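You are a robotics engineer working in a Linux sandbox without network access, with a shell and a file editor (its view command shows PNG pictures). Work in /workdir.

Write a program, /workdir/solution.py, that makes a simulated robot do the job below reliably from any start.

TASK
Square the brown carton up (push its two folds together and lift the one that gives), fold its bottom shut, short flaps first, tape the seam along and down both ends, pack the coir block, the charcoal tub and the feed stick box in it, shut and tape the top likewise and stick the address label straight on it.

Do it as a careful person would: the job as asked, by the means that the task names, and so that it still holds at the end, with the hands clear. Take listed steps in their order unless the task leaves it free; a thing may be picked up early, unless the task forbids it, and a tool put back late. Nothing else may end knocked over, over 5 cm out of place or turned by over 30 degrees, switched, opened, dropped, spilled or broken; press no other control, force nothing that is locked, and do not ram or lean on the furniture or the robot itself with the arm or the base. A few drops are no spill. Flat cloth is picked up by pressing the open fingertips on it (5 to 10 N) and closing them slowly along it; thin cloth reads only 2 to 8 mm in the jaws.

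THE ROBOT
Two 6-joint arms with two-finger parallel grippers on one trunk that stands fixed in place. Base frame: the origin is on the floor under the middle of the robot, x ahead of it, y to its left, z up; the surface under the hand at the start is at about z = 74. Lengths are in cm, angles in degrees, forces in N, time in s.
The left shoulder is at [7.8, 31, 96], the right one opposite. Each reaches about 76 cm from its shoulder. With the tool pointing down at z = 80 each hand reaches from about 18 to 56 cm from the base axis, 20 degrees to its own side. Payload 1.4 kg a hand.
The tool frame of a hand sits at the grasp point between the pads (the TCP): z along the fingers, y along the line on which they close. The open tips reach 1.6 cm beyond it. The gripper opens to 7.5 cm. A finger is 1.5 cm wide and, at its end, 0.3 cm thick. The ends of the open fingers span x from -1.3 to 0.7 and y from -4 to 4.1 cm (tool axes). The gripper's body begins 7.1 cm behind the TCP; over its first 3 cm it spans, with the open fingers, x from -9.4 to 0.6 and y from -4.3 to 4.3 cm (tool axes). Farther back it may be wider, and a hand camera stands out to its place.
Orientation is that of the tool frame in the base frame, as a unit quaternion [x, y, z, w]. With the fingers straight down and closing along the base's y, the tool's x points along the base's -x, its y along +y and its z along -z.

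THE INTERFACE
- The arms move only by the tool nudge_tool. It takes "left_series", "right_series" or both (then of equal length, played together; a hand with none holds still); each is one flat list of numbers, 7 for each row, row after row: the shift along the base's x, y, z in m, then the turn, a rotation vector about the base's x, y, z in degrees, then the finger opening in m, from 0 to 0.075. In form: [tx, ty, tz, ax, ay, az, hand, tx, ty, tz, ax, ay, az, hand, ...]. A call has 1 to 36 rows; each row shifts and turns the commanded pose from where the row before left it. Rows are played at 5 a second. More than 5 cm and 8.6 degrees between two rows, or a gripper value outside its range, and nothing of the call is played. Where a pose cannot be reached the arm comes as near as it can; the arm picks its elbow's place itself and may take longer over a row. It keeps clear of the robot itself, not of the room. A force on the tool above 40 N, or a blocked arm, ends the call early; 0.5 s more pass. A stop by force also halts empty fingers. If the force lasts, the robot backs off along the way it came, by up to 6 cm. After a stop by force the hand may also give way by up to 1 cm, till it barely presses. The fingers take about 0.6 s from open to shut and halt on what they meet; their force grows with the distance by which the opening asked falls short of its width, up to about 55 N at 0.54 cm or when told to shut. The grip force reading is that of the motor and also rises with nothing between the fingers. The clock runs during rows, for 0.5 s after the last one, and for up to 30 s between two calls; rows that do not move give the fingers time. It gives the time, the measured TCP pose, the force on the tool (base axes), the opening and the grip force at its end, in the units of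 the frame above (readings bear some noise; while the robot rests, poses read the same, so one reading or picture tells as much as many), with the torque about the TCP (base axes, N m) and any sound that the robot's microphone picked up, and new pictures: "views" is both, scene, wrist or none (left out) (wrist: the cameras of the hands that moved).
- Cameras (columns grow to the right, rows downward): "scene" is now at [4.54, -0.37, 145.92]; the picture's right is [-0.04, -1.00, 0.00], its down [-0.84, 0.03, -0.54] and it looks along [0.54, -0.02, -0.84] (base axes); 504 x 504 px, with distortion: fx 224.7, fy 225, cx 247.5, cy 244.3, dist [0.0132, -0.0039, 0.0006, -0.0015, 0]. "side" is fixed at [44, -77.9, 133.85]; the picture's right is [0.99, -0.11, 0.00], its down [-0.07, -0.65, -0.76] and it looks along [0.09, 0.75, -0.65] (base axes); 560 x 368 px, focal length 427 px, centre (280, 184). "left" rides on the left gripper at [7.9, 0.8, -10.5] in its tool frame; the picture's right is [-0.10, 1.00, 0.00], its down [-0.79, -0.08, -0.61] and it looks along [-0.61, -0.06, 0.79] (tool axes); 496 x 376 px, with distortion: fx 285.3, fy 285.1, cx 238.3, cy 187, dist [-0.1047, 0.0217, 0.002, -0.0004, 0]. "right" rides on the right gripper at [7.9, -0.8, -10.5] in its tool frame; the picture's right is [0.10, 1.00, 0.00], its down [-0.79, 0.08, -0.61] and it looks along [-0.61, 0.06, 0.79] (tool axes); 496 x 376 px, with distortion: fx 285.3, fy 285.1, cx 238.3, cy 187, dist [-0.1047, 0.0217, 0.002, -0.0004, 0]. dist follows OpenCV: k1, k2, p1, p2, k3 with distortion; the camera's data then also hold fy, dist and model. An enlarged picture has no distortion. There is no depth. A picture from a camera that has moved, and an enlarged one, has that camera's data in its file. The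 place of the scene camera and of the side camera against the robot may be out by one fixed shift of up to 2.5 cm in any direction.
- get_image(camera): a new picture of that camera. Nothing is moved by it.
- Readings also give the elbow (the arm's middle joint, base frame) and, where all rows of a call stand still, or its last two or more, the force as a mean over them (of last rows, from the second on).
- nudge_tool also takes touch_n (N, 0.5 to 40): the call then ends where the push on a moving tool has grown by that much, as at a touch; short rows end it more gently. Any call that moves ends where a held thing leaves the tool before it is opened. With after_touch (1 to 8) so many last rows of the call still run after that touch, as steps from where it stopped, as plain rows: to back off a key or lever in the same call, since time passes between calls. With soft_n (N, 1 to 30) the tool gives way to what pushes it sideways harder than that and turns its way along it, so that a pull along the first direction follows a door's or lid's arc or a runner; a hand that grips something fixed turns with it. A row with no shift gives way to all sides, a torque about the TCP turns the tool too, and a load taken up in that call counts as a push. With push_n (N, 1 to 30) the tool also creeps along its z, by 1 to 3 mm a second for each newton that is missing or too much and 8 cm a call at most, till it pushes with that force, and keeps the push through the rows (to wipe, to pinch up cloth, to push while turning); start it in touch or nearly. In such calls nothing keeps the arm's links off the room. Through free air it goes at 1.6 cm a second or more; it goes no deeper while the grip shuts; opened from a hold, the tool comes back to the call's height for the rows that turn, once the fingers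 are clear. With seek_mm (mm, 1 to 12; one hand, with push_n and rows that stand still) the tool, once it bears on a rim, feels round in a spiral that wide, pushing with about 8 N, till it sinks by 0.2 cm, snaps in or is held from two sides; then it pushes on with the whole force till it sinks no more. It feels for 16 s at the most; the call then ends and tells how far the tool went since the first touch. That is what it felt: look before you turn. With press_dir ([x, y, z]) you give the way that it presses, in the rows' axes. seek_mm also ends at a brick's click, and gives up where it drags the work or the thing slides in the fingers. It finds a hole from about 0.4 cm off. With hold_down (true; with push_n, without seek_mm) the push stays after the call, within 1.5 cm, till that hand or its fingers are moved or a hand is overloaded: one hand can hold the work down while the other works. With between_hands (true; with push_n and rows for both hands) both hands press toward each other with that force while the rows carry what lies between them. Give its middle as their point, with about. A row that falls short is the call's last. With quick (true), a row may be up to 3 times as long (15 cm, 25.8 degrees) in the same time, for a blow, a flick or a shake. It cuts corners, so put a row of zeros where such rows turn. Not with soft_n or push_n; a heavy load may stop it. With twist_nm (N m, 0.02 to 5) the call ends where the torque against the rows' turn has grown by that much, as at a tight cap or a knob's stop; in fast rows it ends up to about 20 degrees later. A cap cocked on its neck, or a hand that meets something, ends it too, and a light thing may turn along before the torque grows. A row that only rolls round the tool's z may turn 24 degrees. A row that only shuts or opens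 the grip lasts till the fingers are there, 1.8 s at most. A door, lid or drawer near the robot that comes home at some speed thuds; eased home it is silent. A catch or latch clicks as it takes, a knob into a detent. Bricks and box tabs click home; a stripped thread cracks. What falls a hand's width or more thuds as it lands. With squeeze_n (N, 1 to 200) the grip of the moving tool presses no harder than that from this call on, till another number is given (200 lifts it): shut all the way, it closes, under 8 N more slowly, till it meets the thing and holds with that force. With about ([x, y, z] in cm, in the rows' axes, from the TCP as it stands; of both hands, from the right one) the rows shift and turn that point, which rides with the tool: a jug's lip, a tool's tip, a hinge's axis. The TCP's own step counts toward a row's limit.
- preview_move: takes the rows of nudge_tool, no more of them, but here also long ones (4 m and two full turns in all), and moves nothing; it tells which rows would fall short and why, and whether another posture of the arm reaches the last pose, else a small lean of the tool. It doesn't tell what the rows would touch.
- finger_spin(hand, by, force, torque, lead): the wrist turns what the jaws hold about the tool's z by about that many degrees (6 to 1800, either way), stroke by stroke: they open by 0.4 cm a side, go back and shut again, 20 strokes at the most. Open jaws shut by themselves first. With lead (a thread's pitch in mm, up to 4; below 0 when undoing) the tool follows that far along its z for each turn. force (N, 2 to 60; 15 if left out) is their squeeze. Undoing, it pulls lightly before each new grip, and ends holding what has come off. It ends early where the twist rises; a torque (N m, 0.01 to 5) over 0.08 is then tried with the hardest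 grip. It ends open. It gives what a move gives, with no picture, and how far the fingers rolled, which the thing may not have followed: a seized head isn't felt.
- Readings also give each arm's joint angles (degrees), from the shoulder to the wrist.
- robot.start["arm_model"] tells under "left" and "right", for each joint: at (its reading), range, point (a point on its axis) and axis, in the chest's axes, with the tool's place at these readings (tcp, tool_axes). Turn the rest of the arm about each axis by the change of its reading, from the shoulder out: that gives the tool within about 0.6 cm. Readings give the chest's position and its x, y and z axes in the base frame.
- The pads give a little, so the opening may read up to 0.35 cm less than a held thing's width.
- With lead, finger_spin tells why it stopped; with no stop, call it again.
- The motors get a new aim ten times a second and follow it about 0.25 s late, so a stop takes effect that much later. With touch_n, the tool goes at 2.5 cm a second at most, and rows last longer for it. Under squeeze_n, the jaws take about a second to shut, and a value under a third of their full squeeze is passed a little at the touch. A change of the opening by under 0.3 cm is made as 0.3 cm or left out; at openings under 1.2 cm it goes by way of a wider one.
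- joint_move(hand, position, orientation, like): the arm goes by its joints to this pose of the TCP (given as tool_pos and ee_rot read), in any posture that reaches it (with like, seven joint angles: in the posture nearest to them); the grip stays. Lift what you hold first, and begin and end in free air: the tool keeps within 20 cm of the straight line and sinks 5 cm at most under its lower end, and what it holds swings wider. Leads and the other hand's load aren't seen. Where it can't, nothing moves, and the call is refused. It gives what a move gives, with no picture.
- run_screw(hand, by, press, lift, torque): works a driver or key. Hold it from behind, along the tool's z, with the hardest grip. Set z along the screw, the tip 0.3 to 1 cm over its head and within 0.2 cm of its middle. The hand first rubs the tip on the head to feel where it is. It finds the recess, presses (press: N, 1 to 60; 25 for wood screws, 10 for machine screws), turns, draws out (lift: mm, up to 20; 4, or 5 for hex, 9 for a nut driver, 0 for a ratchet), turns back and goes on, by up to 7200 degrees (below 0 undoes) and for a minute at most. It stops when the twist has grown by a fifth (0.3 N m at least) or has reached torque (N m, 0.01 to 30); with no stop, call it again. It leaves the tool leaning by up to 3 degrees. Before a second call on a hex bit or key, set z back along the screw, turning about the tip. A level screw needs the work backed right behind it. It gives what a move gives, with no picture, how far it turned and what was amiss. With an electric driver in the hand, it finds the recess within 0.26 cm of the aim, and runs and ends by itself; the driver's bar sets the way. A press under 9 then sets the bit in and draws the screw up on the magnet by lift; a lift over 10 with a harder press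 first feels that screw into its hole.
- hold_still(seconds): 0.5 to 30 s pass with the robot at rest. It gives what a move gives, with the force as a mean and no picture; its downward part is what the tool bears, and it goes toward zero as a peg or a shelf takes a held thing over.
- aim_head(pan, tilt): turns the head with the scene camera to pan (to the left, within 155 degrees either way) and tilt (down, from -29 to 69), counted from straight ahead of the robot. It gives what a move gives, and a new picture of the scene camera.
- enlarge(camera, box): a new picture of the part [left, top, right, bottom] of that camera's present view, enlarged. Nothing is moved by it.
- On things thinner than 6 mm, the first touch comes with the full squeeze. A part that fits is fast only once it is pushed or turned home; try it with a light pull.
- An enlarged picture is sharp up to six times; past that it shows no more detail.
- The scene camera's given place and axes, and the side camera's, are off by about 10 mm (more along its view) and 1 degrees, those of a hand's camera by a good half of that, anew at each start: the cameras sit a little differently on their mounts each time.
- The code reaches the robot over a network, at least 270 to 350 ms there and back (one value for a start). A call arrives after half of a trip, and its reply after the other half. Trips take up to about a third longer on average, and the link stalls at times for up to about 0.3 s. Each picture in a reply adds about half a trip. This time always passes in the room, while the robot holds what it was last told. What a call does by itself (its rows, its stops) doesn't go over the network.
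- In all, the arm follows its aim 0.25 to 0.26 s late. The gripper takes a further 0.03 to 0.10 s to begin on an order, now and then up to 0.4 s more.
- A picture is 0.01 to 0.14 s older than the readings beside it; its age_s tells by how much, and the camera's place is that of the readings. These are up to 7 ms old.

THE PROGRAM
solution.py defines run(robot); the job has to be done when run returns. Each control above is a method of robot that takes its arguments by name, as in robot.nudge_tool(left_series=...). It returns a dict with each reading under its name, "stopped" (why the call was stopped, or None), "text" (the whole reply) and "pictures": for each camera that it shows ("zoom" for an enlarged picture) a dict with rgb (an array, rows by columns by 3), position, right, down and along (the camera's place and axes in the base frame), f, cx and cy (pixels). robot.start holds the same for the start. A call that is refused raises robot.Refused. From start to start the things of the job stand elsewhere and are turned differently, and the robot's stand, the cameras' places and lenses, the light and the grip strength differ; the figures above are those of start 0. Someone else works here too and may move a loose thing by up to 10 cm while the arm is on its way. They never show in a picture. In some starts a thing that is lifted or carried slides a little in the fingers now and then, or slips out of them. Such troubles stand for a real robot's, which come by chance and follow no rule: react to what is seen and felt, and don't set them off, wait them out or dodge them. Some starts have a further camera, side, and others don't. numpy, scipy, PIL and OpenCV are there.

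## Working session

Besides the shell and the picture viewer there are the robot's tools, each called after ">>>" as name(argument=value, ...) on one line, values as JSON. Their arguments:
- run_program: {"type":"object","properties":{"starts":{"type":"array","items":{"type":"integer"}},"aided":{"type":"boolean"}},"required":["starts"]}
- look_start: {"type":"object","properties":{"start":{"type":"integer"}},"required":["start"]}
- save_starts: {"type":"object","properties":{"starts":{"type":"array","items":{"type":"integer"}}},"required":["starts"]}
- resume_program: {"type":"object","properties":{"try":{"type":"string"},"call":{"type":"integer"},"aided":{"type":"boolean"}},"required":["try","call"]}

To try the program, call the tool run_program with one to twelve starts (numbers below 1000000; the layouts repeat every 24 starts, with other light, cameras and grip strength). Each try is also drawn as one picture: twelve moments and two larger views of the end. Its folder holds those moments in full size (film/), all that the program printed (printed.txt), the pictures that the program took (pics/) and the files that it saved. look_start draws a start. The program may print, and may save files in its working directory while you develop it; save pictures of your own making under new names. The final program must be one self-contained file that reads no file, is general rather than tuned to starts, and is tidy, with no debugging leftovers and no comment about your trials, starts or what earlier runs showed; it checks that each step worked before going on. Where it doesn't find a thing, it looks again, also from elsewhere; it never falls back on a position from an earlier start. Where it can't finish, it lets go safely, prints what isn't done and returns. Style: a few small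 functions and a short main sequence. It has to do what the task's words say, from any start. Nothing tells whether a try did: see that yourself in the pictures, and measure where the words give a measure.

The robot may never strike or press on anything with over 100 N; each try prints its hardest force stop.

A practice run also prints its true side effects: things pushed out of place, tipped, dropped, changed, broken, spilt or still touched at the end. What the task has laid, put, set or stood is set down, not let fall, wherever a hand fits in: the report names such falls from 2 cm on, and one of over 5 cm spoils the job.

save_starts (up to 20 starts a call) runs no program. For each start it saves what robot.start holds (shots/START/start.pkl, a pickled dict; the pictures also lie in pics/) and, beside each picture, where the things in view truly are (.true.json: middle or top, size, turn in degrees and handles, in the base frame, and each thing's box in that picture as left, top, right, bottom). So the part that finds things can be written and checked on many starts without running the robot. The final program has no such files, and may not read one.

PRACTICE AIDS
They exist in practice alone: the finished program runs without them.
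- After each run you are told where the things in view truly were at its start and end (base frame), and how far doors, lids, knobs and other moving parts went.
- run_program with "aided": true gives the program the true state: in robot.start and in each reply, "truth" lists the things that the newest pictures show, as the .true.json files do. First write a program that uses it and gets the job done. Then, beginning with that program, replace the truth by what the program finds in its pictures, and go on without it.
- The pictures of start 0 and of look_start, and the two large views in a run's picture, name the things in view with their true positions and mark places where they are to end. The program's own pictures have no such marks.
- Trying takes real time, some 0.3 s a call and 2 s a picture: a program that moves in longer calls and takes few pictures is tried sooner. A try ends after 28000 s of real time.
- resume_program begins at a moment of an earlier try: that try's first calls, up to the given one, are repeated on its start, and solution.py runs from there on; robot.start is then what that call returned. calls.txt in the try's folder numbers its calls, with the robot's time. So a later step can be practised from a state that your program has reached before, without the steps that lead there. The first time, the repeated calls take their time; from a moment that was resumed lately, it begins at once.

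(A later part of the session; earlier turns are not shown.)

```bash
cd /workdir; cat src/a_geo.py src/b_view.py src/b_wshape.py src/c_rig.py
```

```text
import copy
from collections import namedtuple
from itertools import chain, product, repeat

import cv2
import numpy as np
from scipy.ndimage import map_coordinates
from scipy.optimize import least_squares
from scipy.spatial.transform import Rotation

X, Y, Z = np.eye(3)
SIDE = {"left": 1.0, "right": -1.0}
TABLE = 74.0
OPEN, SHUT = 7.5, 0.0


class Failed(Exception):
    """A step did not work and could not be put right."""


# ---------------------------------------------------------------- geometry

def vec(*values):
    return np.array(values, float)


def norm(v):
    return float(np.linalg.norm(v))


def unit(v):
    return np.asarray(v, float) / norm(v)


def from_rotvec(degrees):
    return cv2.Rodrigues(np.radians(np.asarray(degrees, float)))[0]


def rotvec(matrix):
    return Rotation.from_matrix(matrix).as_rotvec(degrees=True)


def rot(axis, degrees):
    return from_rotvec(unit(axis) * degrees)


def sin(degrees):
    return np.sin(np.radians(degrees))


def cos(degrees):
    return np.cos(np.radians(degrees))


def heading(degrees):
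    return vec(cos(degrees), sin(degrees), 0)


def bearing(v):
    return float(np.degrees(np.arctan2(v[1], v[0])))


def wrap(degrees, period=360.0):
    return (degrees + period / 2) % period - period / 2


def cross(a, b):
    return vec(a[1] * b[2] - a[2] * b[1], a[2] * b[0] - a[0] * b[2], a[0] * b[1] - a[1] * b[0])


def tool_axes(along, camera_side):
    """Tool frame with its fingers along one direction and its camera towards another."""
    z = unit(along)
    x = unit(camera_side - z * np.dot(camera_side, z))
    return np.column_stack([x, cross(z, x), z])


class Pose:
    """A place and axes. pose @ other chains two poses, pose @ points carries points into the room."""

    def __init__(self, pos=(0, 0, 0), axes=np.eye(3)):
        self.pos, self.axes = np.array(pos, float), np.array(axes, float)

    def __matmul__(self, other):
        if isinstance(other, Pose):
            return Pose(self @ other.pos, self.axes @ other.axes)
        return self.pos + np.asarray(other, float) @ self.axes.T

    def __add__(self, shift):
        return Pose(self.pos + shift, self.axes)

    def __sub__(self, shift):
        return Pose(self.pos - shift, self.axes)

    def inverse(self):
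        return Pose(-self.pos @ self.axes, self.axes.T)

    def turned(self, matrix, about):
        return Pose(about + matrix @ (self.pos - about), matrix @ self.axes)

    def towards(self, other, part):
        turn = from_rotvec(rotvec(other.axes @ self.axes.T) * part)
        return Pose(self.pos + (other.pos - self.pos) * part, turn @ self.axes)

    def gap(self, other):
        return norm(other.pos - self.pos), norm(rotvec(other.axes @ self.axes.T))


def placed(point, axes, at):
    """The pose with these axes that puts its own point `at` on `point`."""
    return Pose(point - axes @ at, axes)


def level(x, y, yaw, z=TABLE):
    return Pose((x, y, z), rot(Z, yaw))


# ---------------------------------------------------------------- arm kinematics

JOINT_LOW = vec(-148, -88, 2, -88, -88, -118)
JOINT_HIGH = vec(148, 118, 175, 88, 88, 118)
STIFFNESS = vec(160, 260, 170, 16, 16, 10.5)  # N m per radian
WRIST_TO_TCP = vec(4.4, 0, 16.63)
UPPER, FORE, FORE_BEND, WRIST = 26.4, 25.22, 13.76, 7.4
TIP = vec(0.2, 0, 1.6)
DOWN = tool_axes(-Z, -X)


def arm_base(hand):
    return vec(6, 30 * SIDE[hand], 96)


def arm_links(hand, q):
    """Shoulder, elbow, wrist joint, wrist centre and the tool pose for joint angles."""
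    out, side = heading(q[0]), heading(q[0] + 90)
    upper, fore, last = (out * sin(a) + Z * cos(a) for a in (q[1], q[1] + q[2] - FORE_BEND, sum(q[1:4])))
    shoulder = arm_base(hand) + 2 * out
    elbow = shoulder + UPPER * upper
    joint = elbow + FORE * fore
    centre = joint + WRIST * last
    axes = np.column_stack([cross(side, last), side, last]) @ rot(X, q[4]) @ rot(Z, q[5])
    return shoulder, elbow, joint, centre, Pose(centre + axes @ WRIST_TO_TCP, axes)


def tool_pose(hand, q):
    return arm_links(hand, q)[4]


def joints_for(hand, pose):
    """Elbow-up joint angles for a tool pose, and how many degrees they keep from their limits."""
    centre = pose @ -WRIST_TO_TCP - arm_base(hand)
    out, side = heading(bearing(centre)), heading(bearing(centre) + 90)
    z = pose.axes[:, 2]
    swing = -np.degrees(np.arcsin(np.clip(z @ side, -1, 1)))
    pitch = wrap(np.degrees(np.arctan2(z @ out, z[2])) - 135) + 135
    last = out * sin(pitch) + Z * cos(pitch)
    unrolled = np.column_stack([cross(side, last), side, last]) @ rot(X, swing)
    roll = bearing(pose.axes[:, 0] @ unrolled)
    joint = centre - WRIST * last - 2 * out
    reach = norm(joint)
    bend = np.arccos(np.clip((reach ** 2 - UPPER ** 2 - FORE ** 2) / (2 * UPPER * FORE), -1, 1))
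    lift = np.degrees(np.arctan2(joint @ out, joint[2])
                      - np.arctan2(FORE * np.sin(bend), UPPER + FORE * np.cos(bend)))
    elbow = np.degrees(bend) + FORE_BEND
    q = vec(bearing(centre), lift, elbow, pitch - lift - elbow, swing, roll)
    return q, min((q - JOINT_LOW).min(), (JOINT_HIGH - q).min(), 4 * (UPPER + FORE - 0.5 - reach))


class Arm:
    """Converts between the poses that an arm's motors read and where its hand truly is."""

    def __init__(self, hand):
        self.hand = hand
        self.mount = np.zeros(3)
        self.set_errors(np.zeros(15))

    def set_errors(self, errors):
        self.errors, self.offsets = errors, errors[:6]
        self.base = Pose(errors[6:9]) @ Pose().turned(from_rotvec(errors[9:12]), arm_base(self.hand))
        self.camera_turn = from_rotvec(errors[12:15])

    def pose_at(self, q):
        return self.base @ tool_pose(self.hand, q + self.offsets)

    def joints(self, pose):
        q, margin = joints_for(self.hand, self.base.inverse() @ pose)
        q = q - self.offsets
        return q, min(margin, (q - JOINT_LOW).min(), (JOINT_HIGH - q).min())

    def true(self, reading):
        return self.pose_at(joints_for(self.hand, reading)[0])

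    def reading(self, pose):
        return tool_pose(self.hand, self.joints(pose)[0])

    def pressing(self, pose, force, at=TIP):
        """The pose to aim at so that the soft joints hold the tool at `pose`, its point `at` pushing with force."""
        q = self.joints(pose)[0]
        levers = np.array([self.pose_at(q + step) @ at - self.pose_at(q) @ at for step in 0.01 * np.eye(6)])
        return self.pose_at(q + np.degrees(np.degrees(levers @ force) / STIFFNESS))

    def camera(self, q, nominal):
        return self.pose_at(q) @ Pose(nominal.pos + self.mount, self.camera_turn @ nominal.axes)


# ---------------------------------------------------------------- pictures

class View:
    """A picture together with the camera that took it."""

    def __init__(self, picture):
        self.rgb = np.asarray(picture["rgb"])
        axes = np.column_stack([picture["right"], picture["down"], picture["along"]])
        self.camera = Pose(picture["position"], Rotation.from_matrix(axes).as_matrix())
        self.focal = vec(picture["f"], picture.get("fy", picture["f"]))
        self.centre = vec(picture["cx"], picture["cy"])
        self.dist = np.array(picture.get("dist", [0] * 5), float)
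        self.size = vec(*self.rgb.shape[1::-1])

    def pixels(self, points):
        p = self.camera.inverse() @ points
        depth = np.maximum(p[..., 2], 0.5)
        x, y = np.clip(p[..., 0] / depth, -1.6, 1.6), np.clip(p[..., 1] / depth, -1.6, 1.6)
        k1, k2, p1, p2, _ = self.dist
        r2 = x * x + y * y
        gain = 1 + k1 * r2 + k2 * r2 * r2
        return self.centre + self.focal * np.stack([x * gain + 2 * p1 * x * y + p2 * (r2 + 2 * x * x),
                                                    y * gain + p1 * (r2 + 2 * y * y) + 2 * p2 * x * y], -1)

    def rays(self, pixels):
        flat = (np.asarray(pixels, float).reshape(-1, 1, 2) - self.centre) / self.focal
        flat = cv2.undistortPoints(flat, np.eye(3), self.dist)[:, 0]
        rays = np.column_stack([flat, np.ones(len(flat))]) @ self.camera.axes.T
        return rays.reshape(np.shape(pixels)[:-1] + (3,))

    def on_plane(self, pixels, point, normal=Z):
        rays, eye = self.rays(pixels), self.camera.pos
        return eye + rays * (np.dot(point - eye, normal) / (rays @ normal))[..., None]

    def shows(self, pixels, border=2):
        return ((pixels > border) & (pixels < self.size - 1 - border)).all(-1)

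    def warmth(self):
        """How much redder than blue each pixel is; card stands out from the table by this."""
        rgb = self.rgb.astype(np.float32)
        return cv2.GaussianBlur((rgb[..., 0] - rgb[..., 2]) / (rgb.sum(2) + 10), (0, 0), 0.7)


def sample(image, pixels, order=1):
    return map_coordinates(image, [pixels[..., 1], pixels[..., 0]], order=order, mode="nearest")


class Edges:
    """Points along the straight edges of a thing, each with the way out of the thing."""

    def __init__(self, segments, spacing=0.5):
        rows = [(a + (b - a) * part, unit(b - a), out)
                for a, b, out in (np.array(s, float) for s in segments)
                for part in np.linspace(0, 1, max(2, int(norm(b - a) / spacing)))]
        self.points, self.along, self.out = (np.array(column) for column in zip(*rows))

    def in_view(self, view, pose):
        """The points' pixels and the outward normals of the edges there."""
        at = view.pixels(pose @ self.points)
        normal = (view.pixels(pose @ (self.points + 0.1 * self.along)) - at)[:, ::-1] * (1, -1)
        normal /= np.linalg.norm(normal, axis=1, keepdims=True) + 1e-9
        outward = ((view.pixels(pose @ (self.points + 0.1 * self.out)) - at) * normal).sum(1)
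        return at, normal * np.sign(outward)[:, None]


class Match:
    """Where a picture shows the card's edges, looked for within `reach` pixels of where they should be."""

    def __init__(self, view, edges, pose, reach, shift=(0, 0)):
        at, normal = edges.in_view(view, pose)
        at = at + shift
        steps = np.arange(-reach - 1.5, reach + 1.6, 0.5)
        lines = at[:, None] + normal[:, None] * steps[:, None]
        warmth = sample(view.warmth(), lines)
        dark = cv2.dilate((view.rgb.max(2) < 0.45 * np.percentile(view.rgb, 80)).astype(np.uint8), np.ones((5, 5)))
        hidden = (sample(dark, lines, 0) > 0) | ~view.shows(lines)
        drop = (warmth[:, :-4] - warmth[:, 4:]) * ~(hidden[:, :-4] | hidden[:, 4:])
        drop *= warmth[:, 4:] < 0.6 * warmth[:, :-4] + 0.02
        best = drop[:, 1:-1].argmax(1) + 1
        before, peak, after = (drop[np.arange(len(at)), best + k] for k in (-1, 0, 1))
        offset = steps[best + 2] + 0.25 * (before - after) / np.minimum(before - 2 * peak + after, -1e-6)
        found = (peak > 0.035) & (before > 0) & (after > 0)
        self.view, self.points = view, edges.points[found]
        self.pixels, self.normal = (at + normal * offset[:, None])[found], normal[found]

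    def misfit(self, pose):
        return ((self.view.pixels(pose @ self.points) - self.pixels) * self.normal).sum(1)


def best_shift(view, edges, pose, reach):
    """The shift in the picture that lays the most of these edges on edges of card."""
    at, normal = edges.in_view(view, pose)
    warmth = cv2.GaussianBlur(view.warmth(), (0, 0), 2.5)
    grid = np.arange(-reach, reach + 1, 3.0)
    shifts = np.stack(np.meshgrid(grid, grid), -1).reshape(-1, 1, 2)
    drop = sample(warmth, at + shifts - 7 * normal) - sample(warmth, at + shifts + 7 * normal)
    return shifts[(np.clip(drop, -0.15, 0.15) * view.shows(at + shifts)).sum(1).argmax(), 0]


def fingertips(pictures):
    """The pixels of the two open fingertips, from hand pictures with bright things behind them."""
    bright = np.percentile([p.max(2) for p in pictures], 75, axis=0).astype(np.float32)
    bright = cv2.resize(bright, None, fx=4, fy=4, interpolation=cv2.INTER_CUBIC)
    rows = len(bright)
    limit = (np.percentile(bright[rows * 2 // 3:], 20) + np.median(bright[rows // 4:rows // 2])) / 2
    mask = cv2.morphologyEx((bright < limit).astype(np.uint8), cv2.MORPH_OPEN, np.ones((5, 5)))
    mask[:rows * 3 // 10] = 0
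    labels = cv2.connectedComponents(mask)[1]
    v, u = np.nonzero(labels == np.bincount(labels[rows * 3 // 4:].ravel(), minlength=2)[1:].argmax() + 1)
    pixels = (np.column_stack([u, v]) + 0.5) / 4 - 0.5
    tips = []
    for side in (-1, 1):
        half = pixels[(pixels[:, 0] - bright.shape[1] / 8) * side > 25]
        height = half @ vec(-0.3 * side, -1)
        tips.append(half[height > height.max() - 1].mean(0) if len(half) else (0, 0))
    return np.array(tips)




# ---------------------------------------------------------------- finding things by colour and shape

# Red over green, green over blue and brightness, as logarithms, against the table's grey.
COLOURS = {"plain": [(0, 0, 0), (0, 0, -0.25)], "card": [(0.2, 0.28, -0.1), (0.22, 0.31, -0.7)],
           "rust": [(0.44, 0.44, -0.75), (0.39, 0.72, -0.3)], "yellow": [(0.15, 0.9, 0.05)],
           "green": [(-0.42, 0.26, -0.6)], "dark": [(-0.02, -0.05, -0.8)]}


def tints(rgb):
    red, green, blue = np.moveaxis(np.log(rgb.astype(np.float32) + 3), -1, 0)
    return np.stack([red - green, green - blue, green], -1)


def grey_tint(rgb):
    """The tint of the picture's bright, colourless parts."""
    pixels = rgb[::4, ::4].reshape(-1, 3)
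    pixels = pixels[(pixels.max(1) < 250) & (pixels.max(1) > 0.6 * np.percentile(pixels.max(1), 90))]
    tint = tints(pixels if len(pixels) else rgb[0])
    strength = abs(tint[:, :2]).sum(1)
    return np.median(tint[strength <= np.percentile(strength, 40)], 0)


def box_points(low, high):
    return np.array(list(product(*zip(low, high))), float)


def drum_points(x, y, radius, low, high):
    return np.array([vec(x, y, z) + radius * heading(a) for a in range(0, 360, 20) for z in (low, high)])


def outline(view, points):
    return cv2.convexHull(np.round(view.pixels(points)).astype(np.int32))


def covered(view, balls=(), boxes=()):
    """Marks the pixels that these balls and boxes take up."""
    mask = np.zeros(view.rgb.shape[:2], np.uint8)
    for ball in balls:
        depth = (view.camera.inverse() @ ball[:3])[2]
        if depth > ball[3] + 1.5:
            middle = tuple(int(value) for value in view.pixels(ball[:3]))
            cv2.circle(mask, middle, int(view.focal[0] * (1.15 * ball[3] + 0.4) / depth), 1, -1)
    for pose, half in boxes:
        cv2.fillConvexPoly(mask, outline(view, pose @ box_points(-half - 0.3, half + 0.3)), 1)
    return mask > 0


class Sight:
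    """For each colour, how much each pixel of a picture speaks for it (1) or against it (-1)."""

    def __init__(self, view, hidden):
        self.view, self.seen = view, ~hidden
        tint = tints(cv2.GaussianBlur(view.rgb, (0, 0), 0.8)) - view.grey
        tint[..., 2] = tint[..., 2].clip(-0.85, 0.1)
        apart = {name: np.min([np.linalg.norm((tint - shade) * (1, 0.7, 0.3), axis=2) for shade in shades], 0)
                 for name, shades in COLOURS.items()}
        self.evidence = {name: (np.min([apart[o] for o in apart if o != name], 0) - own).clip(-0.08, 0.08) / 0.08 * self.seen
                         for name, own in apart.items()}

    def paint(self, shape, pose):
        """The part of the picture that the shape takes up, and which of its parts lies at each pixel."""
        hulls = [outline(self.view, pose @ points) for points, _ in shape]
        corners = np.vstack(hulls)[:, 0]
        size = self.view.size.astype(int)
        low = np.clip(corners.min(0) - np.ptp(corners, axis=0) // 8, 0, size - 1)
        high = np.clip(corners.max(0) + np.ptp(corners, axis=0) // 8 + 1, low + 1, size)
        parts = np.zeros((high - low)[::-1], np.uint8)
        for number in np.argsort([-norm(pose @ points.mean(0) - self.view.camera.pos) for points, _ in shape]):
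            cv2.fillConvexPoly(parts, hulls[number] - low.astype(np.int32), int(number) + 1)
        return np.s_[low[1]:high[1], low[0]:high[0]], parts

    def score(self, shape, pose):
        window, parts = self.paint(shape, pose)
        return sum(self.evidence[colour][window][parts == number + 1].sum() for number, (_, colour) in enumerate(shape))

    def quality(self, shape, pose):
        """Near 1 if the shape is in plain view, filled with its colours, and its main colour ends at its outline."""
        window, parts = self.paint(shape, pose)
        shown = self.view.shows(self.view.pixels(pose @ np.vstack([points for points, _ in shape]))).mean()
        seen, area = self.seen[window], 1 + np.count_nonzero(parts) / max(shown, 0.1)
        rim = (cv2.dilate(parts, np.ones((1 + 2 * int(area ** 0.5 / 10),) * 2)) > 0) & (parts == 0) & seen
        spill = self.evidence[shape[0][1]][window][rim].clip(0).sum() / max(1, rim.sum())
        return 2 * self.score(shape, pose) / (np.count_nonzero(parts * seen) + area) - spill

    def refine(self, shape, place, step=1.0):
        """Climbs from (x, y, yaw, z) to where the shape fits best."""
        place, size = np.array(place, float), np.ptp(np.vstack([points for points, _ in shape]), axis=0).max()
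        best = self.score(shape, level(*place))
        while step > 0.03:
            trials = [place + step * vec(x, y, 150 * turn / size, 0) for x, y, turn in (*np.eye(3), *-np.eye(3))]
            scores = [self.score(shape, level(*trial)) for trial in trials]
            if max(scores) > best:
                place, best = trials[np.argmax(scores)], max(scores)
            else:
                step /= 2
        return level(*place)

    def find(self, shape, yaws, allowed, z=TABLE, least=0.35):
        """The shape's best fit among the patches of its main colour, or None."""
        main = np.vstack([points for points, colour in shape if colour == shape[0][1]])
        middle, size = (main.min(0) + main.max(0)) / 2, np.ptp(main, axis=0).max()
        pixels = np.argwhere(self.evidence[shape[0][1]][::3, ::3] > 0.3)[:, ::-1] * 3.0
        if not len(pixels):
            return None
        points = self.view.on_plane(pixels, Z * (z + middle[2]))[self.view.rays(pixels)[:, 2] < -0.15, :2]
        cells, counts = np.unique(np.round(points / (size / 4)), axis=0, return_counts=True)
        cells = np.unique(np.vstack([cells[counts > 3] + step for step in product((-1, 0, 1), repeat=2)]), axis=0)
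        spots = [vec(*cell * size / 4, z) for cell in cells]
        places = [vec(*(spot - rot(Z, yaw) @ middle)[:2], yaw, z) for spot in spots if allowed(spot) for yaw in yaws]
        places.sort(key=lambda place: -self.quality(shape, level(*place)))
        poses = []
        while places and len(poses) < 8:
            poses.append(self.refine(shape, places[0], size / 10))
            places = [place for place in places[1:] if norm(place[:2] - poses[-1].pos[:2]) > size / 2
                      or abs(wrap(place[2] - bearing(poses[-1].axes[:, 0]))) > 40 and len(poses) < 2]
        poses = [pose for pose in poses if allowed(pose @ middle) and self.quality(shape, pose) > least
                 and (len(yaws) == 1 or abs(wrap(bearing(pose.axes[:, 0]) - np.array(yaws))).min() < 30)]
        return max(poses, key=lambda pose: self.quality(shape, pose), default=None)
# ---------------------------------------------------------------- the robot

def hand_camera(hand):
    s = SIDE[hand]
    along, down = vec(-0.61, -0.06 * s, 0.79), vec(-0.79, -0.08 * s, -0.61)
    return Pose((7.9, 0.8 * s, -10.5), tool_axes(along, cross(down, along)))


class Rig:
    """The robot, moved and read in true room coordinates."""

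    def __init__(self, robot):
        self.robot, self.state = robot, robot.start
        self.arms = {hand: Arm(hand) for hand in SIDE}
        self.sent = {hand: self.read(hand) for hand in SIDE}
        self.grip = {hand: OPEN for hand in SIDE}
        self.head, self.whole = Pose(), None
        self.greys = {camera: [] for camera in ("scene", *SIDE)}

    def read(self, hand):
        return Pose(self.state[hand + "_tool_pos"], Rotation.from_quat(self.state[hand + "_ee_rot"]).as_matrix())

    def pose(self, hand):
        return self.arms[hand].true(self.read(hand))

    def aim(self, hand):
        return self.arms[hand].true(self.sent[hand])

    def force(self, hand):
        return np.array(self.state[hand + "_wrist_force"])

    def width(self, hand):
        return self.state[hand + "_gripper_width"]

    def _steps(self, ways, grip, speed):
        """Cuts the hands' ways into rows of equal number, each a pose and an opening."""
        steps = {hand: [] for hand in ways}
        last = {hand: self.aim(hand) for hand in ways}
        for leg in zip(*ways.values()):
            gaps = [last[hand].gap(pose) for hand, pose in zip(ways, leg)]
            count = int(max(max(length / speed, angle / min(7.0, 4 * speed)) for length, angle in gaps) + 0.999) or 1
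            for hand, pose in zip(ways, leg):
                opening = self.grip[hand] if grip is None else grip
                steps[hand] += [(last[hand].towards(pose, (k + 1) / count), opening) for k in range(count)]
                last[hand] = pose
        return steps

    def _rows(self, hand, steps):
        rows = []
        for pose, self.grip[hand] in steps:
            last, new = self.sent[hand], self.arms[hand].reading(pose)
            rows += [*(new.pos - last.pos) / 100, *rotvec(new.axes @ last.axes.T), self.grip[hand] / 100]
            self.sent[hand] = new
        return [float(value) for value in rows]

    def move(self, ways, speed=3.0, grip=None, rest=0, **options):
        """Moves hands along {hand: pose or poses}, speed cm a row; with touch_n, tells whether they went all the way."""
        ways = {hand: [way] if isinstance(way, Pose) else list(way) for hand, way in ways.items()}
        steps = self._steps(ways, grip, speed)
        steps = {hand: rows + rows[-1:] * rest for hand, rows in steps.items()}
        for first in range(0, len(next(iter(steps.values()))), 36):
            series = {hand: self._rows(hand, rows[first:first + 36]) for hand, rows in steps.items()}
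            stopped = self._play(series, options)
            if stopped and "touch_n" in options and "left the tool" not in stopped:
                return False
            if stopped:
                raise Failed("a move was " + stopped.split(";")[0])
        return True

    def _play(self, series, options):
        self.state = self.robot.nudge_tool(**{hand + "_series": rows for hand, rows in series.items()}, **options)
        for hand in SIDE:
            if self.state["stopped"] or hand + " hand out of reach" in self.state["text"]:
                self.sent[hand] = self.read(hand)
        return self.state["stopped"]

    def set_grip(self, hand, width, rest=1, **options):
        self._play({hand: self._rows(hand, [(self.aim(hand), width)] * (1 + rest))}, options)
        return self.width(hand)

    def feel(self, hand, way, speed, force):
        """Follows a way until it is stopped twice at the same place; tells whether it got to the end."""
        way, stops = list(way), []
        while not self.move({hand: way}, speed=speed, rest=1, touch_n=force):
            here = self.pose(hand)
            if any(here.gap(stop)[0] < 0.2 for stop in stops):
                return False
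            stops.append(here)
            while len(way) > 1 and here.gap(way[1])[0] < way[0].gap(way[1])[0]:
                way.pop(0)
        return True

    def touch(self, hand, direction, distance):
        if self.feel(hand, [self.aim(hand) + direction * distance], 0.3, 9):
            raise Failed("the %s hand felt nothing where it should have" % hand)
        return self.pose(hand)

    def heard(self, sound):
        return any("heard" in line and sound in line for line in self.state["text"].splitlines())

    def _view(self, camera, reply, name):
        view = View(reply["pictures"][name])
        if camera in SIDE:
            reading = self.read(camera)
            view.q, view.nominal = joints_for(camera, reading)[0], reading.inverse() @ view.camera
        else:
            view.nominal = view.camera
        greys = self.greys[camera] = (self.greys[camera] + [grey_tint(view.rgb)])[:8]
        view.source, view.grey = camera, vec(*np.percentile(greys, 25, axis=0)[:2], np.median(greys, 0)[2])
        return self.locate(view)

    def locate(self, view):
        """Gives a view its camera's true pose."""
        known = view.source in SIDE
        view.camera = self.arms[view.source].camera(view.q, view.nominal) if known else self.head @ view.nominal
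        return view

    def look(self, camera):
        return self._view(camera, self.robot.get_image(camera=camera), camera)

    def face_table(self):
        self.whole = self._view("scene", self.robot.aim_head(pan=-15, tilt=58), "scene")

    def zoom(self, points):
        """An enlarged picture of the scene camera round these points."""
        whole = self.locate(self.whole)
        pixels = whole.pixels(points)
        low, high = pixels.min(0), pixels.max(0)
        half = whole.size * min(0.5, max(((high - low) / whole.size).max() / 2, 0.06))
        middle = np.clip((low + high) / 2, half, whole.size - half)
        box = [float(value) for value in (*(middle - half), *(middle + half))]
        return self._view("scene", self.robot.enlarge(camera="scene", box=box), "zoom")
```

```bash
cd /workdir; cat src/d_cal.py src/e_plan.py src/f_carton.py src/g_a_things.py src/g_job.py
```

```text
# ---------------------------------------------------------------- calibration on the flat carton

FLAT_MIDDLE = vec(0, -7.5, 1)
FLAT_EDGES = Edges([edge for s in (-1, 1) for edge in (
    ((12.7 * s, -24.5, 1.25), (12.7 * s, -5, 1.25), (s, 0, 0)),
    ((12.7 * s, -3, 0.3), (12.7 * s, 10, 0.3), (s, 0, 0)),
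    ((6 * s, 10.7, 0.5), (11.5 * s, 10.7, 0.5), Y),
    ((6 * s, -25.7, 1.2), (11.5 * s, -25.7, 1.2), -Y),
    ((0.3 * s, 11.1, 0.6), (4 * s, 11.1, 0.6), Y),
    ((0.3 * s, -26.1, 1.1), (4 * s, -26.1, 1.1), -Y))])
ARM_SPREAD = vec(1, 1.5, 1.5, 5, 3, 4, 2, 2, 1.5, 1, 1, 1, 0.5, 0.5, 0.5)
HEAD_SPREAD = vec(1.5, 1.5, 1.5, 1, 1, 1)


def looking_pose(hand, eye, target, fingers_side):
    """The tool pose that puts the hand's camera at eye, with the target just above the fingers."""
    down = tool_axes(target - eye, fingers_side)
    axes = np.column_stack([-down[:, 1], down[:, 0], down[:, 2]]) @ rot(X, -11)
    return Pose(eye, axes) @ hand_camera(hand).inverse()


def looking_poses(space, hand, middle, count):
    """Poses for looking at a point on the table that differ as much as can be in the wrist's joints."""
    arm, boxes, other, options = space.rig.arms[hand], space.boxes(), space.other(hand), []
    for back, aside, height, side in product((-24, -14, -4, 4), range(-22, 23, 11), (26, 33), range(0, 360, 30)):
        pose = looking_pose(hand, middle + vec(back, aside, height), middle, heading(side))
        q, margin = arm.joints(pose)
        if (margin > 8 and q[1] > -15 and q[2] < 135 and abs(q[4]) < 60 and (pose @ hand_camera(hand)).pos[0] > 21
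                and space.room(hand, pose, boxes, OPEN, other) > 1.5 and boxes.gaps(space.balls(hand, pose)).min() > 7):
            options.append((q, pose))
    if not options:
        return []
    weight = vec(1, 0.5, 0.5, 1, 1, 0.5)
    chosen = [min(options, key=lambda o: o[1].axes[2, 2] + abs(o[0][5]) / 300)]
    while len(chosen) < min(count, len(options)):
        chosen.append(max(options, key=lambda o: min(norm((o[0] - c[0]) * weight) for c in chosen)))
    ordered = chosen[:1]
    while len(ordered) < len(chosen):
        left = [c for c in chosen if not any(c is o for o in ordered)]
        ordered.append(min(left, key=lambda c: norm(c[0] - ordered[-1][0])))
    return [pose for _, pose in ordered]


class Survey:
    """Fits the errors of both arms and of the head to pictures of the flat carton."""

    def __init__(self, rig, carton):
        self.rig, self.matches = rig, []
        self.eye = rig.whole.nominal.pos
        self.start = vec(*carton.pos[:2], bearing(carton.axes[:, 0]))
        self.spread = np.concatenate([ARM_SPREAD, ARM_SPREAD, HEAD_SPREAD, (4, 4, 4)])
        self.values = np.zeros(len(self.spread))
        self.apply(self.values)

    def apply(self, values):
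        for arm, errors in zip(self.rig.arms.values(), (values[:15], values[15:30])):
            arm.set_errors(errors)
        self.rig.head = Pose(values[30:33]) @ Pose().turned(from_rotvec(values[33:36]), self.eye)
        self.carton = level(*(self.start + values[36:]))

    def misfit(self, values):
        self.apply(values)
        parts = [values / self.spread]
        for hand, arm in self.rig.arms.items():
            for q in self.anchors(hand):
                parts.append((arm.pose_at(q).pos - tool_pose(hand, q).pos) / 0.7)
        for match in self.matches:
            self.rig.locate(match.view)
            pixels = match.misfit(self.carton) / match.scale
            parts.append(0.25 * np.sign(pixels) * np.sqrt(np.log1p(pixels ** 2)))
        return np.concatenate(parts)

    @staticmethod
    def anchors(hand):
        """Postures with the hand straight down, where the readings place the fingertips well."""
        return [joints_for(hand, Pose((x, y * SIDE[hand], 80), DOWN))[0] for x, y in ((32, 32), (32, 8), (48, 20))]

    def solve(self):
        self.values = least_squares(self.misfit, self.values, x_scale=self.spread, max_nfev=12).x
        self.apply(self.values)

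    def add(self, view, reach):
        """Takes a picture into the fit, if it shows enough of the carton's outline."""
        edges, own = FLAT_EDGES, np.zeros(6)
        pose = lambda x: Pose(x[:3]) @ self.carton.turned(from_rotvec(x[3:]), view.camera.pos)
        shift = best_shift(view, edges, self.carton, reach)
        for window in (18, 10, 5, 3):
            match = Match(view, edges, pose(own), window, shift)
            own = least_squares(lambda x: np.r_[match.misfit(pose(x)), x[:3] / 2, x[3:] / 4], own,
                                loss="cauchy", f_scale=window / 6).x
            shift = (0, 0)
        if (abs(match.misfit(pose(own))) < 1).sum() < 70:
            return False
        self.matches.append(match)
        for match.scale in (20.0, 1.5):
            self.solve()
        return True


def find_mount(arm, views):
    """Where the hand's camera sits on its mount, from the fingertips in its pictures."""
    tips, view = fingertips([v.rgb for v in views]), copy.copy(views[0])

    def misfit(shift):
        view.camera = view.nominal + shift
        return (view.pixels([(0.6, -3.9, 1.6), (0.6, 3.9, 1.6)]) - tips).ravel()
    fit = least_squares(misfit, np.zeros(3))
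    if abs(fit.fun).max() < 4 and norm(fit.x) < 3:
        arm.mount = fit.x




def fit_flat(view, pose):
    """The flat carton's pose by its edges in one picture, and how many points bear it out."""
    change, at = np.zeros(3), lambda change: pose @ level(*change, 0)
    shift = best_shift(view, FLAT_EDGES, pose, 27)
    for window in (18, 10, 5, 4):
        match = Match(view, FLAT_EDGES, at(change), window, shift)
        change = least_squares(lambda x: np.r_[match.misfit(at(x)), x], change, loss="cauchy", f_scale=window / 5).x
        shift = (0, 0)
    return at(change), (abs(match.misfit(at(change))) < 2).sum()

# ---------------------------------------------------------------- keeping clear of things

FINGER = np.array([(x, y, z, r) for xs, y, z, r in (
    ((0.45, -0.15), 0.1, 1.38, 0.22), ((0.35, -0.9), 0.15, 0.5, 0.33), ((0.3, -0.9, -2.1), 0.25, -0.6, 0.4),
    ((0.15, -1.6, -3.3), 0.45, -2, 0.55), ((-0.1, -2.6, -5), 0.8, -3.5, 0.8),
    ((-0.4, -3, -5.5, -8.2), 1.2, -5.2, 1.15)) for x in xs])
PALM = np.array([(x, y, -7.25, 1.15) for x in (-0.2, -3.1, -6, -8.9) for y in (-2.9, 0, 2.9)]
                + [(-4.4, 0, -10.5, 3.1), (-4.4, 0, -13.5, 3.1), (1, 0, -11, 1.6), (4.5, 0, -11.5, 1.6),
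                   (8.2, -1.3, -11.8, 2), (8.2, 1.3, -11.8, 2)])
LINK_RADII = vec(3.3, 3.3, 3.3, 4.1, 4.1, 4.3, 4, 4, 4, 4, 5, 4, 4, 4)
STAND = [(Pose((-3, 0, 70)), vec(17, 45, 19.3)), (Pose((0, 0, 120)), vec(5, 5, 32))]


def carried(pose, balls):
    return np.column_stack([pose @ balls[:, :3], balls[:, 3]])


def hand_balls(width):
    finger = FINGER + (0, width / 2, 0, 0)
    return np.vstack([finger, finger * (1, -1, 1, 1), PALM])


def link_balls(arm, q):
    shoulder, elbow, joint, centre, _ = arm_links(arm.hand, q + arm.offsets)
    motor = unit(cross(centre - joint, heading(q[0] + 90)))
    points = [centre + 6 * motor, centre + 3.5 * motor, (centre + joint) / 2 + 4.5 * motor, centre, (centre + joint) / 2,
              *np.linspace(joint, elbow, 6), *np.linspace(elbow, shoulder, 6)[1:4]]
    return np.column_stack([arm.base @ points, LINK_RADII])


def ball_gap(these, those):
    apart = np.linalg.norm(these[:, None, :3] - those[None, :, :3], axis=2)
    return (apart - these[:, 3:] - those[:, 3]).min()


class Boxes:
    """Obstacles, each a pose and its half sizes."""

    def __init__(self, boxes):
        self.pos = np.array([pose.pos for pose, _ in boxes])[:, None]
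        self.axes = np.array([pose.axes for pose, _ in boxes])
        self.half = np.array([half for _, half in boxes])[:, None]

    def gaps(self, balls):
        out = abs((balls[:, :3] - self.pos) @ self.axes) - self.half
        return (np.linalg.norm(np.maximum(out, 0), axis=2) + np.minimum(out.max(2), 0)).min(0) - balls[:, 3]


def tool_turns(max_tilt=90, step=15, about=-Z):
    """Tool axes that point within max_tilt of a direction, with the camera on every side."""
    frame = tool_axes(about, X if abs(about[0]) < 0.9 else Z)
    return [frame @ rot(heading(side), tilt) @ rot(Z, roll)
            for tilt in np.arange(0, max_tilt + 1, step)
            for side in np.linspace(0, 360, max(1, round(360 * sin(tilt) / step)), endpoint=False)
            for roll in np.arange(0, 360, 1.5 * step)]


def stopovers(first, last):
    """Joint angles to try on the way from one posture to another: none, then the arm raised, then any nearby."""
    inside = lambda q: np.clip(q, JOINT_LOW + 10, JOINT_HIGH - 10)
    yield first
    for lift in (10, 20, 30, 42):
        for q in (first, last):
            yield inside(q + vec(0, -1, 0, 1, 0, 0) * min(lift, q[1] + 15))
    random = np.random.default_rng(0)
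    for attempt in range(500):
        spread = vec(12, 12, 12, 18, 18, 18) * min(0.4 + attempt / 50, 2.5)
        yield inside(first + (last - first) * random.uniform(-0.1, 1.1) + spread * random.normal(size=6) - (0, 12, 0, -8, 0, 0))


class Space:
    """Knows what stands in the room, rates hand poses by the room they leave and finds ways between them."""

    def __init__(self, rig):
        self.rig, self.stand = rig, Boxes(STAND)
        self.things = {"table": [(Pose((90, 0, TABLE - 20)), vec(80, 120, 20))]}
        self.loads = {hand: np.zeros((0, 4)) for hand in SIDE}

    def boxes(self, without=(), more=()):
        return Boxes([box for name, boxes in self.things.items() if name not in without for box in boxes] + list(more))

    def balls(self, hand, pose=None, width=None, q=None, load=True):
        pose = pose or self.rig.aim(hand)
        width = self.rig.width(hand) if width is None else width
        q = self.rig.arms[hand].joints(pose)[0] if q is None else q
        return np.vstack([carried(pose, np.vstack([hand_balls(width), self.loads[hand][:None if load else 0]])),
                          link_balls(self.rig.arms[hand], q)])

    def other(self, hand):
        return self.balls("left" if hand == "right" else "right")

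    def room(self, hand, pose, boxes, width=None, other=None, touch=None):
        """The least of the pose's margins, in cm; touch = (point, radius) marks the part that is meant to touch."""
        q, margin = self.rig.arms[hand].joints(pose)
        if margin < 0:
            return margin / 5
        balls = self.balls(hand, pose, width, q)
        gaps = boxes.gaps(balls)
        if touch is not None:
            gaps += 3 * np.clip(1.5 - np.linalg.norm(balls[:, :3] - touch[0], axis=1) / touch[1], 0, 1)
        apart = 9 if other is None else ball_gap(balls, other) - 1.5
        return min(margin / 5, gaps.min(), self.stand.gaps(balls[:-2]).min() - 1.5, apart)

    @staticmethod
    def best(options, rooms, what, cost=lambda option: 0, enough=2.0, least=0.2):
        """The option with the most room for its cost; rooms(option) yields its margins one by one."""
        chosen, top = None, -np.inf
        for option in sorted(options, key=cost):
            price, room = cost(option), enough
            if enough - price <= top:
                break
            for margin in rooms(option):
                room = min(room, margin)
                if room < least or room - price <= top:
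                    break
            else:
                chosen, top = option, room - price
        if chosen is None:
            raise Failed("found no way to " + what)
        return chosen

    def way(self, hand, goal, width=None):
        """A free way by the joints from where the hand is to the goal."""
        arm, start, boxes, other = self.rig.arms[hand], self.rig.aim(hand), self.boxes(), self.other(hand)
        room = lambda pose: self.room(hand, pose, boxes, width, other)
        ends = [(pose, room(pose)) for pose in (start, goal)]

        def leg(a, b):
            poses = [arm.pose_at(q) for q in np.linspace(a, b, int(abs(b - a).max() / 4) + 2)[1:]]
            needed = lambda pose: min(1.8, *(at - 0.15 + 0.12 * norm(pose.pos - end.pos) for end, at in ends))
            return poses if all(room(pose) >= needed(pose) for pose in poses[::-1]) else None

        first, last = arm.joints(start)[0], arm.joints(goal)[0]
        trees = [[(first, [])], [(last, [])]]
        for middle in stopovers(first, last):
            links = []
            for tree in trees:
                q, path = min(tree, key=lambda node: norm(node[0] - middle))
                links.append(leg(q, middle))
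                if links[-1]:
                    tree.append((middle, path + links[-1]))
            if all(links):
                return trees[0][-1][1] + trees[1][-1][1][-2::-1] + [goal]
        raise Failed("found no free way for the %s hand" % hand)

    def travel(self, hand, goal, width=None, speed=4.5, rest=0):
        """Takes the hand to the goal; its opening changes on the way, where there is the most room."""
        before = self.rig.width(hand)
        way = self.way(hand, goal, before if width is None else max(before, width))
        legs = [(way, width, rest)]
        if width is not None and abs(width - before) > 0.5:
            boxes = self.boxes()
            rooms = [min(4, boxes.gaps(self.balls(hand, pose)).min()) for pose in [self.rig.aim(hand)] + way[:-1]]
            split = int(np.argmax(rooms))
            legs = [(way[:split], None, 0), (way[split:], width, rest)]
        for poses, grip, rows in legs:
            if poses:
                self.rig.move({hand: poses}, speed=speed, grip=grip, rest=rows)
        if self.rig.pose(hand).gap(goal)[0] > 3:
            raise Failed("the %s hand did not get where it was sent" % hand)

    def withdraw(self, hand):
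        """Takes a hand out of a tight place, upwards or back along its fingers, whichever is freer."""
        start, boxes, ways = self.rig.pose(hand), self.boxes(), []
        room = lambda pose: self.room(hand, pose, boxes)
        for direction in (Z, -start.axes[:, 2], unit(Z - start.axes[:, 2])):
            ways.append([start])
            while room(ways[-1][-1]) < 2 and len(ways[-1]) < 14 and self.rig.arms[hand].joints(ways[-1][-1])[1] > 3:
                ways[-1].append(ways[-1][-1] + direction * 1.5)
        self.rig.move({hand: max(ways, key=lambda way: sum(min(0.3, room(pose)) - 0.4 for pose in way) + room(way[-1]))}, speed=1.5)

# ---------------------------------------------------------------- the carton

LENGTH, WIDTH, HEIGHT, CARD = 22.0, 15.0, 10.2, 0.3
LONG, SHORT = ("front", "back"), ("left", "right")
BOTTOM, TOP = -1, 1
CUBE = np.array([(x, y, z) for x in (-1, 1) for y in (-1, 1) for z in (-1, 1)])


class Carton:
    """Its own x runs from bottom to top, y from the right wall to the left one, z from the front wall to the back."""

    def __init__(self, pose, angle=2.0, flaps=None):
        self.pose, self.angle = pose, angle
        self.flaps = dict(flaps or {(wall, end): 0.0 for wall in LONG + SHORT for end in (BOTTOM, TOP)})

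    def changed(self, pose=None, angle=None, flaps=()):
        return Carton(pose or self.pose, self.angle if angle is None else angle, {**self.flaps, **dict(flaps)})

    def wall(self, name):
        """The middle of a wall's inner face, with x to the top and z outwards."""
        slant = WIDTH / 2 * vec(0, -cos(self.angle), sin(self.angle))
        across = vec(0, sin(self.angle), cos(self.angle))
        middle, out = {"front": (0 * Z, -Z), "back": (2 * slant, Z), "left": (slant + Y * LENGTH / 2, across),
                       "right": (slant - Y * LENGTH / 2, -across)}[name]
        return self.pose @ Pose(middle + Z * CARD, np.column_stack([X, cross(out, X), out]))

    def flap(self, name, end, angle=None):
        """The middle of a flap's crease, with x along the flap to its free edge and z outwards."""
        angle = self.flaps[name, end] if angle is None else angle
        crease = HEIGHT / 2 - (0.4 if name in SHORT else 0)
        return self.wall(name) @ placed(vec(end * crease, 0, CARD / 2), rot(Z, 90 - 90 * end) @ rot(Y, angle), Z * CARD / 2)

    def panels(self):
        panels = {}
        for name, span, depth in [(name, LENGTH, 7.6) for name in LONG] + [(name, WIDTH, 7.6) for name in SHORT]:
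            height = HEIGHT / 2 - (0.4 if name in SHORT else 0)
            panels[name] = self.wall(name) @ Pose(Z * CARD / 2), vec(height, (span + CARD) / 2, CARD / 2)
            for end in (BOTTOM, TOP):
                panels[name, end] = (self.flap(name, end) @ Pose((depth / 2, 0, CARD / 2)),
                                     vec(depth / 2, span / 2 - 0.35, CARD / 2))
        return panels

    def boxes(self, without=()):
        return [box for name, box in self.panels().items() if name not in without]

    def balls(self):
        grid = np.array(list(product(np.linspace(-1, 1, 3), np.linspace(-1, 1, 7), [0])))
        return np.vstack([carried(pose, np.column_stack([grid * half, grid[:, 2] + 0.3])) for pose, half in self.boxes()])

    def corners(self):
        return np.vstack([pose @ (CUBE * half) for pose, half in self.boxes()])

    def middle(self):
        return (self.wall("front").pos + self.wall("back").pos) / 2

    def moved(self, x, y, yaw, tip, lift=0.0):
        """The carton with its middle over (x, y), tipped away from the robot by `tip` degrees and resting on the table."""
        turned = self.changed(Pose(axes=rot(Z, yaw) @ rot(Y, tip)))
        shift = vec(x, y, TABLE + lift) - vec(*turned.middle()[:2], turned.corners()[:, 2].min())
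        return turned.changed(turned.pose + shift)

    def stance(self):
        """Where its middle is, how it is turned and how far it is tipped."""
        yaw = bearing(self.pose.axes[:, 1]) - 90
        up = rot(Z, -yaw) @ self.pose.axes[:, 2]
        return vec(*self.middle()[:2], yaw, wrap(np.degrees(np.arctan2(up[0], up[2])) - 135) + 135)


# ---------------------------------------------------------------- the other things

COIR, FEED, TUB, GUN, LABEL = "coir block", "feed stick box", "charcoal tub", "tape gun", "address label"
SIZES = {COIR: vec(10, 5.2, 3.6), FEED: vec(8.5, 4.8, 3), TUB: vec(5.2, 5.2, 5.6)}
ROLL, ROLLER = vec(3.75, 0.95, 2.9), vec(14.2, -5.1, 3)
LABEL_HALF = vec(5.7, 3.8, 0)

# How a thing looks, how it may be turned, the height of its frame, the boxes that it takes up, and its upper edges.
Kind = namedtuple("Kind", "shape yaws z boxes rim")


def rim_of(*parts):
    """The edges round the upper faces of boxes and drums."""
    loops = [cv2.convexHull(np.float32(part[:, :2]))[:, 0] @ np.eye(2, 3) + Z * part[:, 2].max() for part in parts]
    return Edges([(a, b, cross(b - a, Z)) for loop in loops for a, b in zip(loop, np.roll(loop, -1, 0))])


def good_kind(name, shape, yaws=range(0, 180, 30)):
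    return Kind(shape, yaws, TABLE, [(Pose(Z * SIZES[name][2] / 2), SIZES[name] / 2)],
                rim_of(np.vstack([points for points, _ in shape])))


GUN_SHAPE = [(drum_points(*ROLL[:2], 5.4, 0.4, 5.4), "rust"), (drum_points(*ROLL[:2], 3.8, 5.4, 5.6), "green"),
             (box_points((-15.3, -2.8, 1.4), (-2.2, -0.6, 4.6)), "green")]
KINDS = {
    COIR: good_kind(COIR, [(box_points((low, -2.6, 0), (high, 2.6, 3.6)), colour)
                           for low, high, colour in ((-5, -2.7, "rust"), (2.7, 5, "rust"), (-2.7, 2.7, "plain"))]),
    FEED: good_kind(FEED, [(box_points((-4.25, -2.4, 0), (4.25, 2.4, 3)), "yellow")]),
    TUB: good_kind(TUB, [(drum_points(0, 0, 2.6, 0, 5.6), "dark")], [0]),
    GUN: Kind(GUN_SHAPE, range(-30, 91, 30), TABLE,
              [(Pose(ROLL, rot(Z, angle)), vec(5, 2.1, 2.9)) for angle in (0, 45, 90, 135)]
              + [(Pose((-8.75, -1.7, 3)), vec(6.55, 1.1, 1.6)), (Pose((13.5, -4.3, 2.9)), vec(2, 2, 2.9))],
              rim_of(*(points for points, _ in GUN_SHAPE))),
    LABEL: Kind([(box_points((-3.3, -6, -7.5), (8.5, 6, 0)), "dark"), (box_points(-LABEL_HALF, LABEL_HALF), "plain")],
                range(-45, 46, 30), TABLE + 7.5, [(Pose((2.6, 0, -3.75)), vec(5.9, 6, 3.75))],
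                rim_of(box_points(-LABEL_HALF, LABEL_HALF)))}
FLAT = Kind([(box_points((-12.7, -26, 0), (12.7, 11, 0.8)), "card")], range(-60, 61, 20), TABLE, [], FLAT_EDGES)


# ---------------------------------------------------------------- the job's state

PARK = {"left": Pose((24, 42, 99), DOWN), "right": Pose((20, -57, 100), rot(Z, -45) @ DOWN)}


def other_hand(hand):
    return "left" if hand == "right" else "right"


def touching(point, axes, normal, width=SHUT):
    """The pose with these axes whose fingertips just touch the plane through a point."""
    pose = placed(point, axes, TIP)
    balls = carried(pose, hand_balls(width)[:2 * len(FINGER)])
    return pose - normal * ((balls[:, :3] - point) @ normal - balls[:, 3]).min()


def drawn_back(pose, distance):
    return pose @ Pose(-Z * distance)


class Job:
    """The robot and what it knows of the things."""

    def __init__(self, robot):
        self.rig = Rig(robot)
        self.space = Space(self.rig)
        self.places, self.held, self.turned, self.edge = {}, {}, set(), 19.0
        self.carton, self.seen, self.taped = None, None, set()

    def expect(self, carton):
        self.carton = carton
        self.space.things["carton"] = carton.boxes()

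    def put(self, name, pose):
        self.places[name] = pose
        self.space.things[name] = [(pose @ box, half) for box, half in KINDS[name].boxes]

    def hold(self, hand, name, grip, balls):
        """Notes that a hand has taken a thing; grip is the tool's pose in the thing's frame."""
        self.space.things.pop(name, None)
        self.held[hand] = name, grip
        self.space.loads[hand] = carried(grip.inverse(), balls)

    def release(self, hand):
        self.held.pop(hand, None)
        self.space.loads[hand] = np.zeros((0, 4))

    def around(self, carton, without=(), more=()):
        """The obstacles, with the carton as given."""
        return self.space.boxes(["carton"], carton.boxes(without) + list(more))

    def park(self, *hands):
        for hand in hands or SIDE:
            if self.rig.read(hand).gap(PARK[hand])[0] > 4:
                self.space.travel(hand, self.rig.arms[hand].true(PARK[hand]))

    def pinch(self, hand):
        if not 0.12 < self.rig.set_grip(hand, SHUT) < 0.6:
            raise Failed("the %s hand did not get hold of the flap" % hand)

    def press(self, hand, pose, force, at=TIP):
        return self.rig.arms[hand].pressing(pose, force, at)

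    def hidden(self, view, point, carton=True):
        """Marks where the arms or the carton may stand between the camera and a point."""
        nearer = lambda at: norm(at - view.camera.pos) < norm(point - view.camera.pos) + 1
        balls = np.vstack([self.space.balls(hand, self.rig.pose(hand), load=False) for hand in SIDE])
        boxes = self.space.things.get("carton", []) if carton else []
        return covered(view, [ball for ball in balls if nearer(ball[:3])], [box for box in boxes if nearer(box[0].pos)])
```

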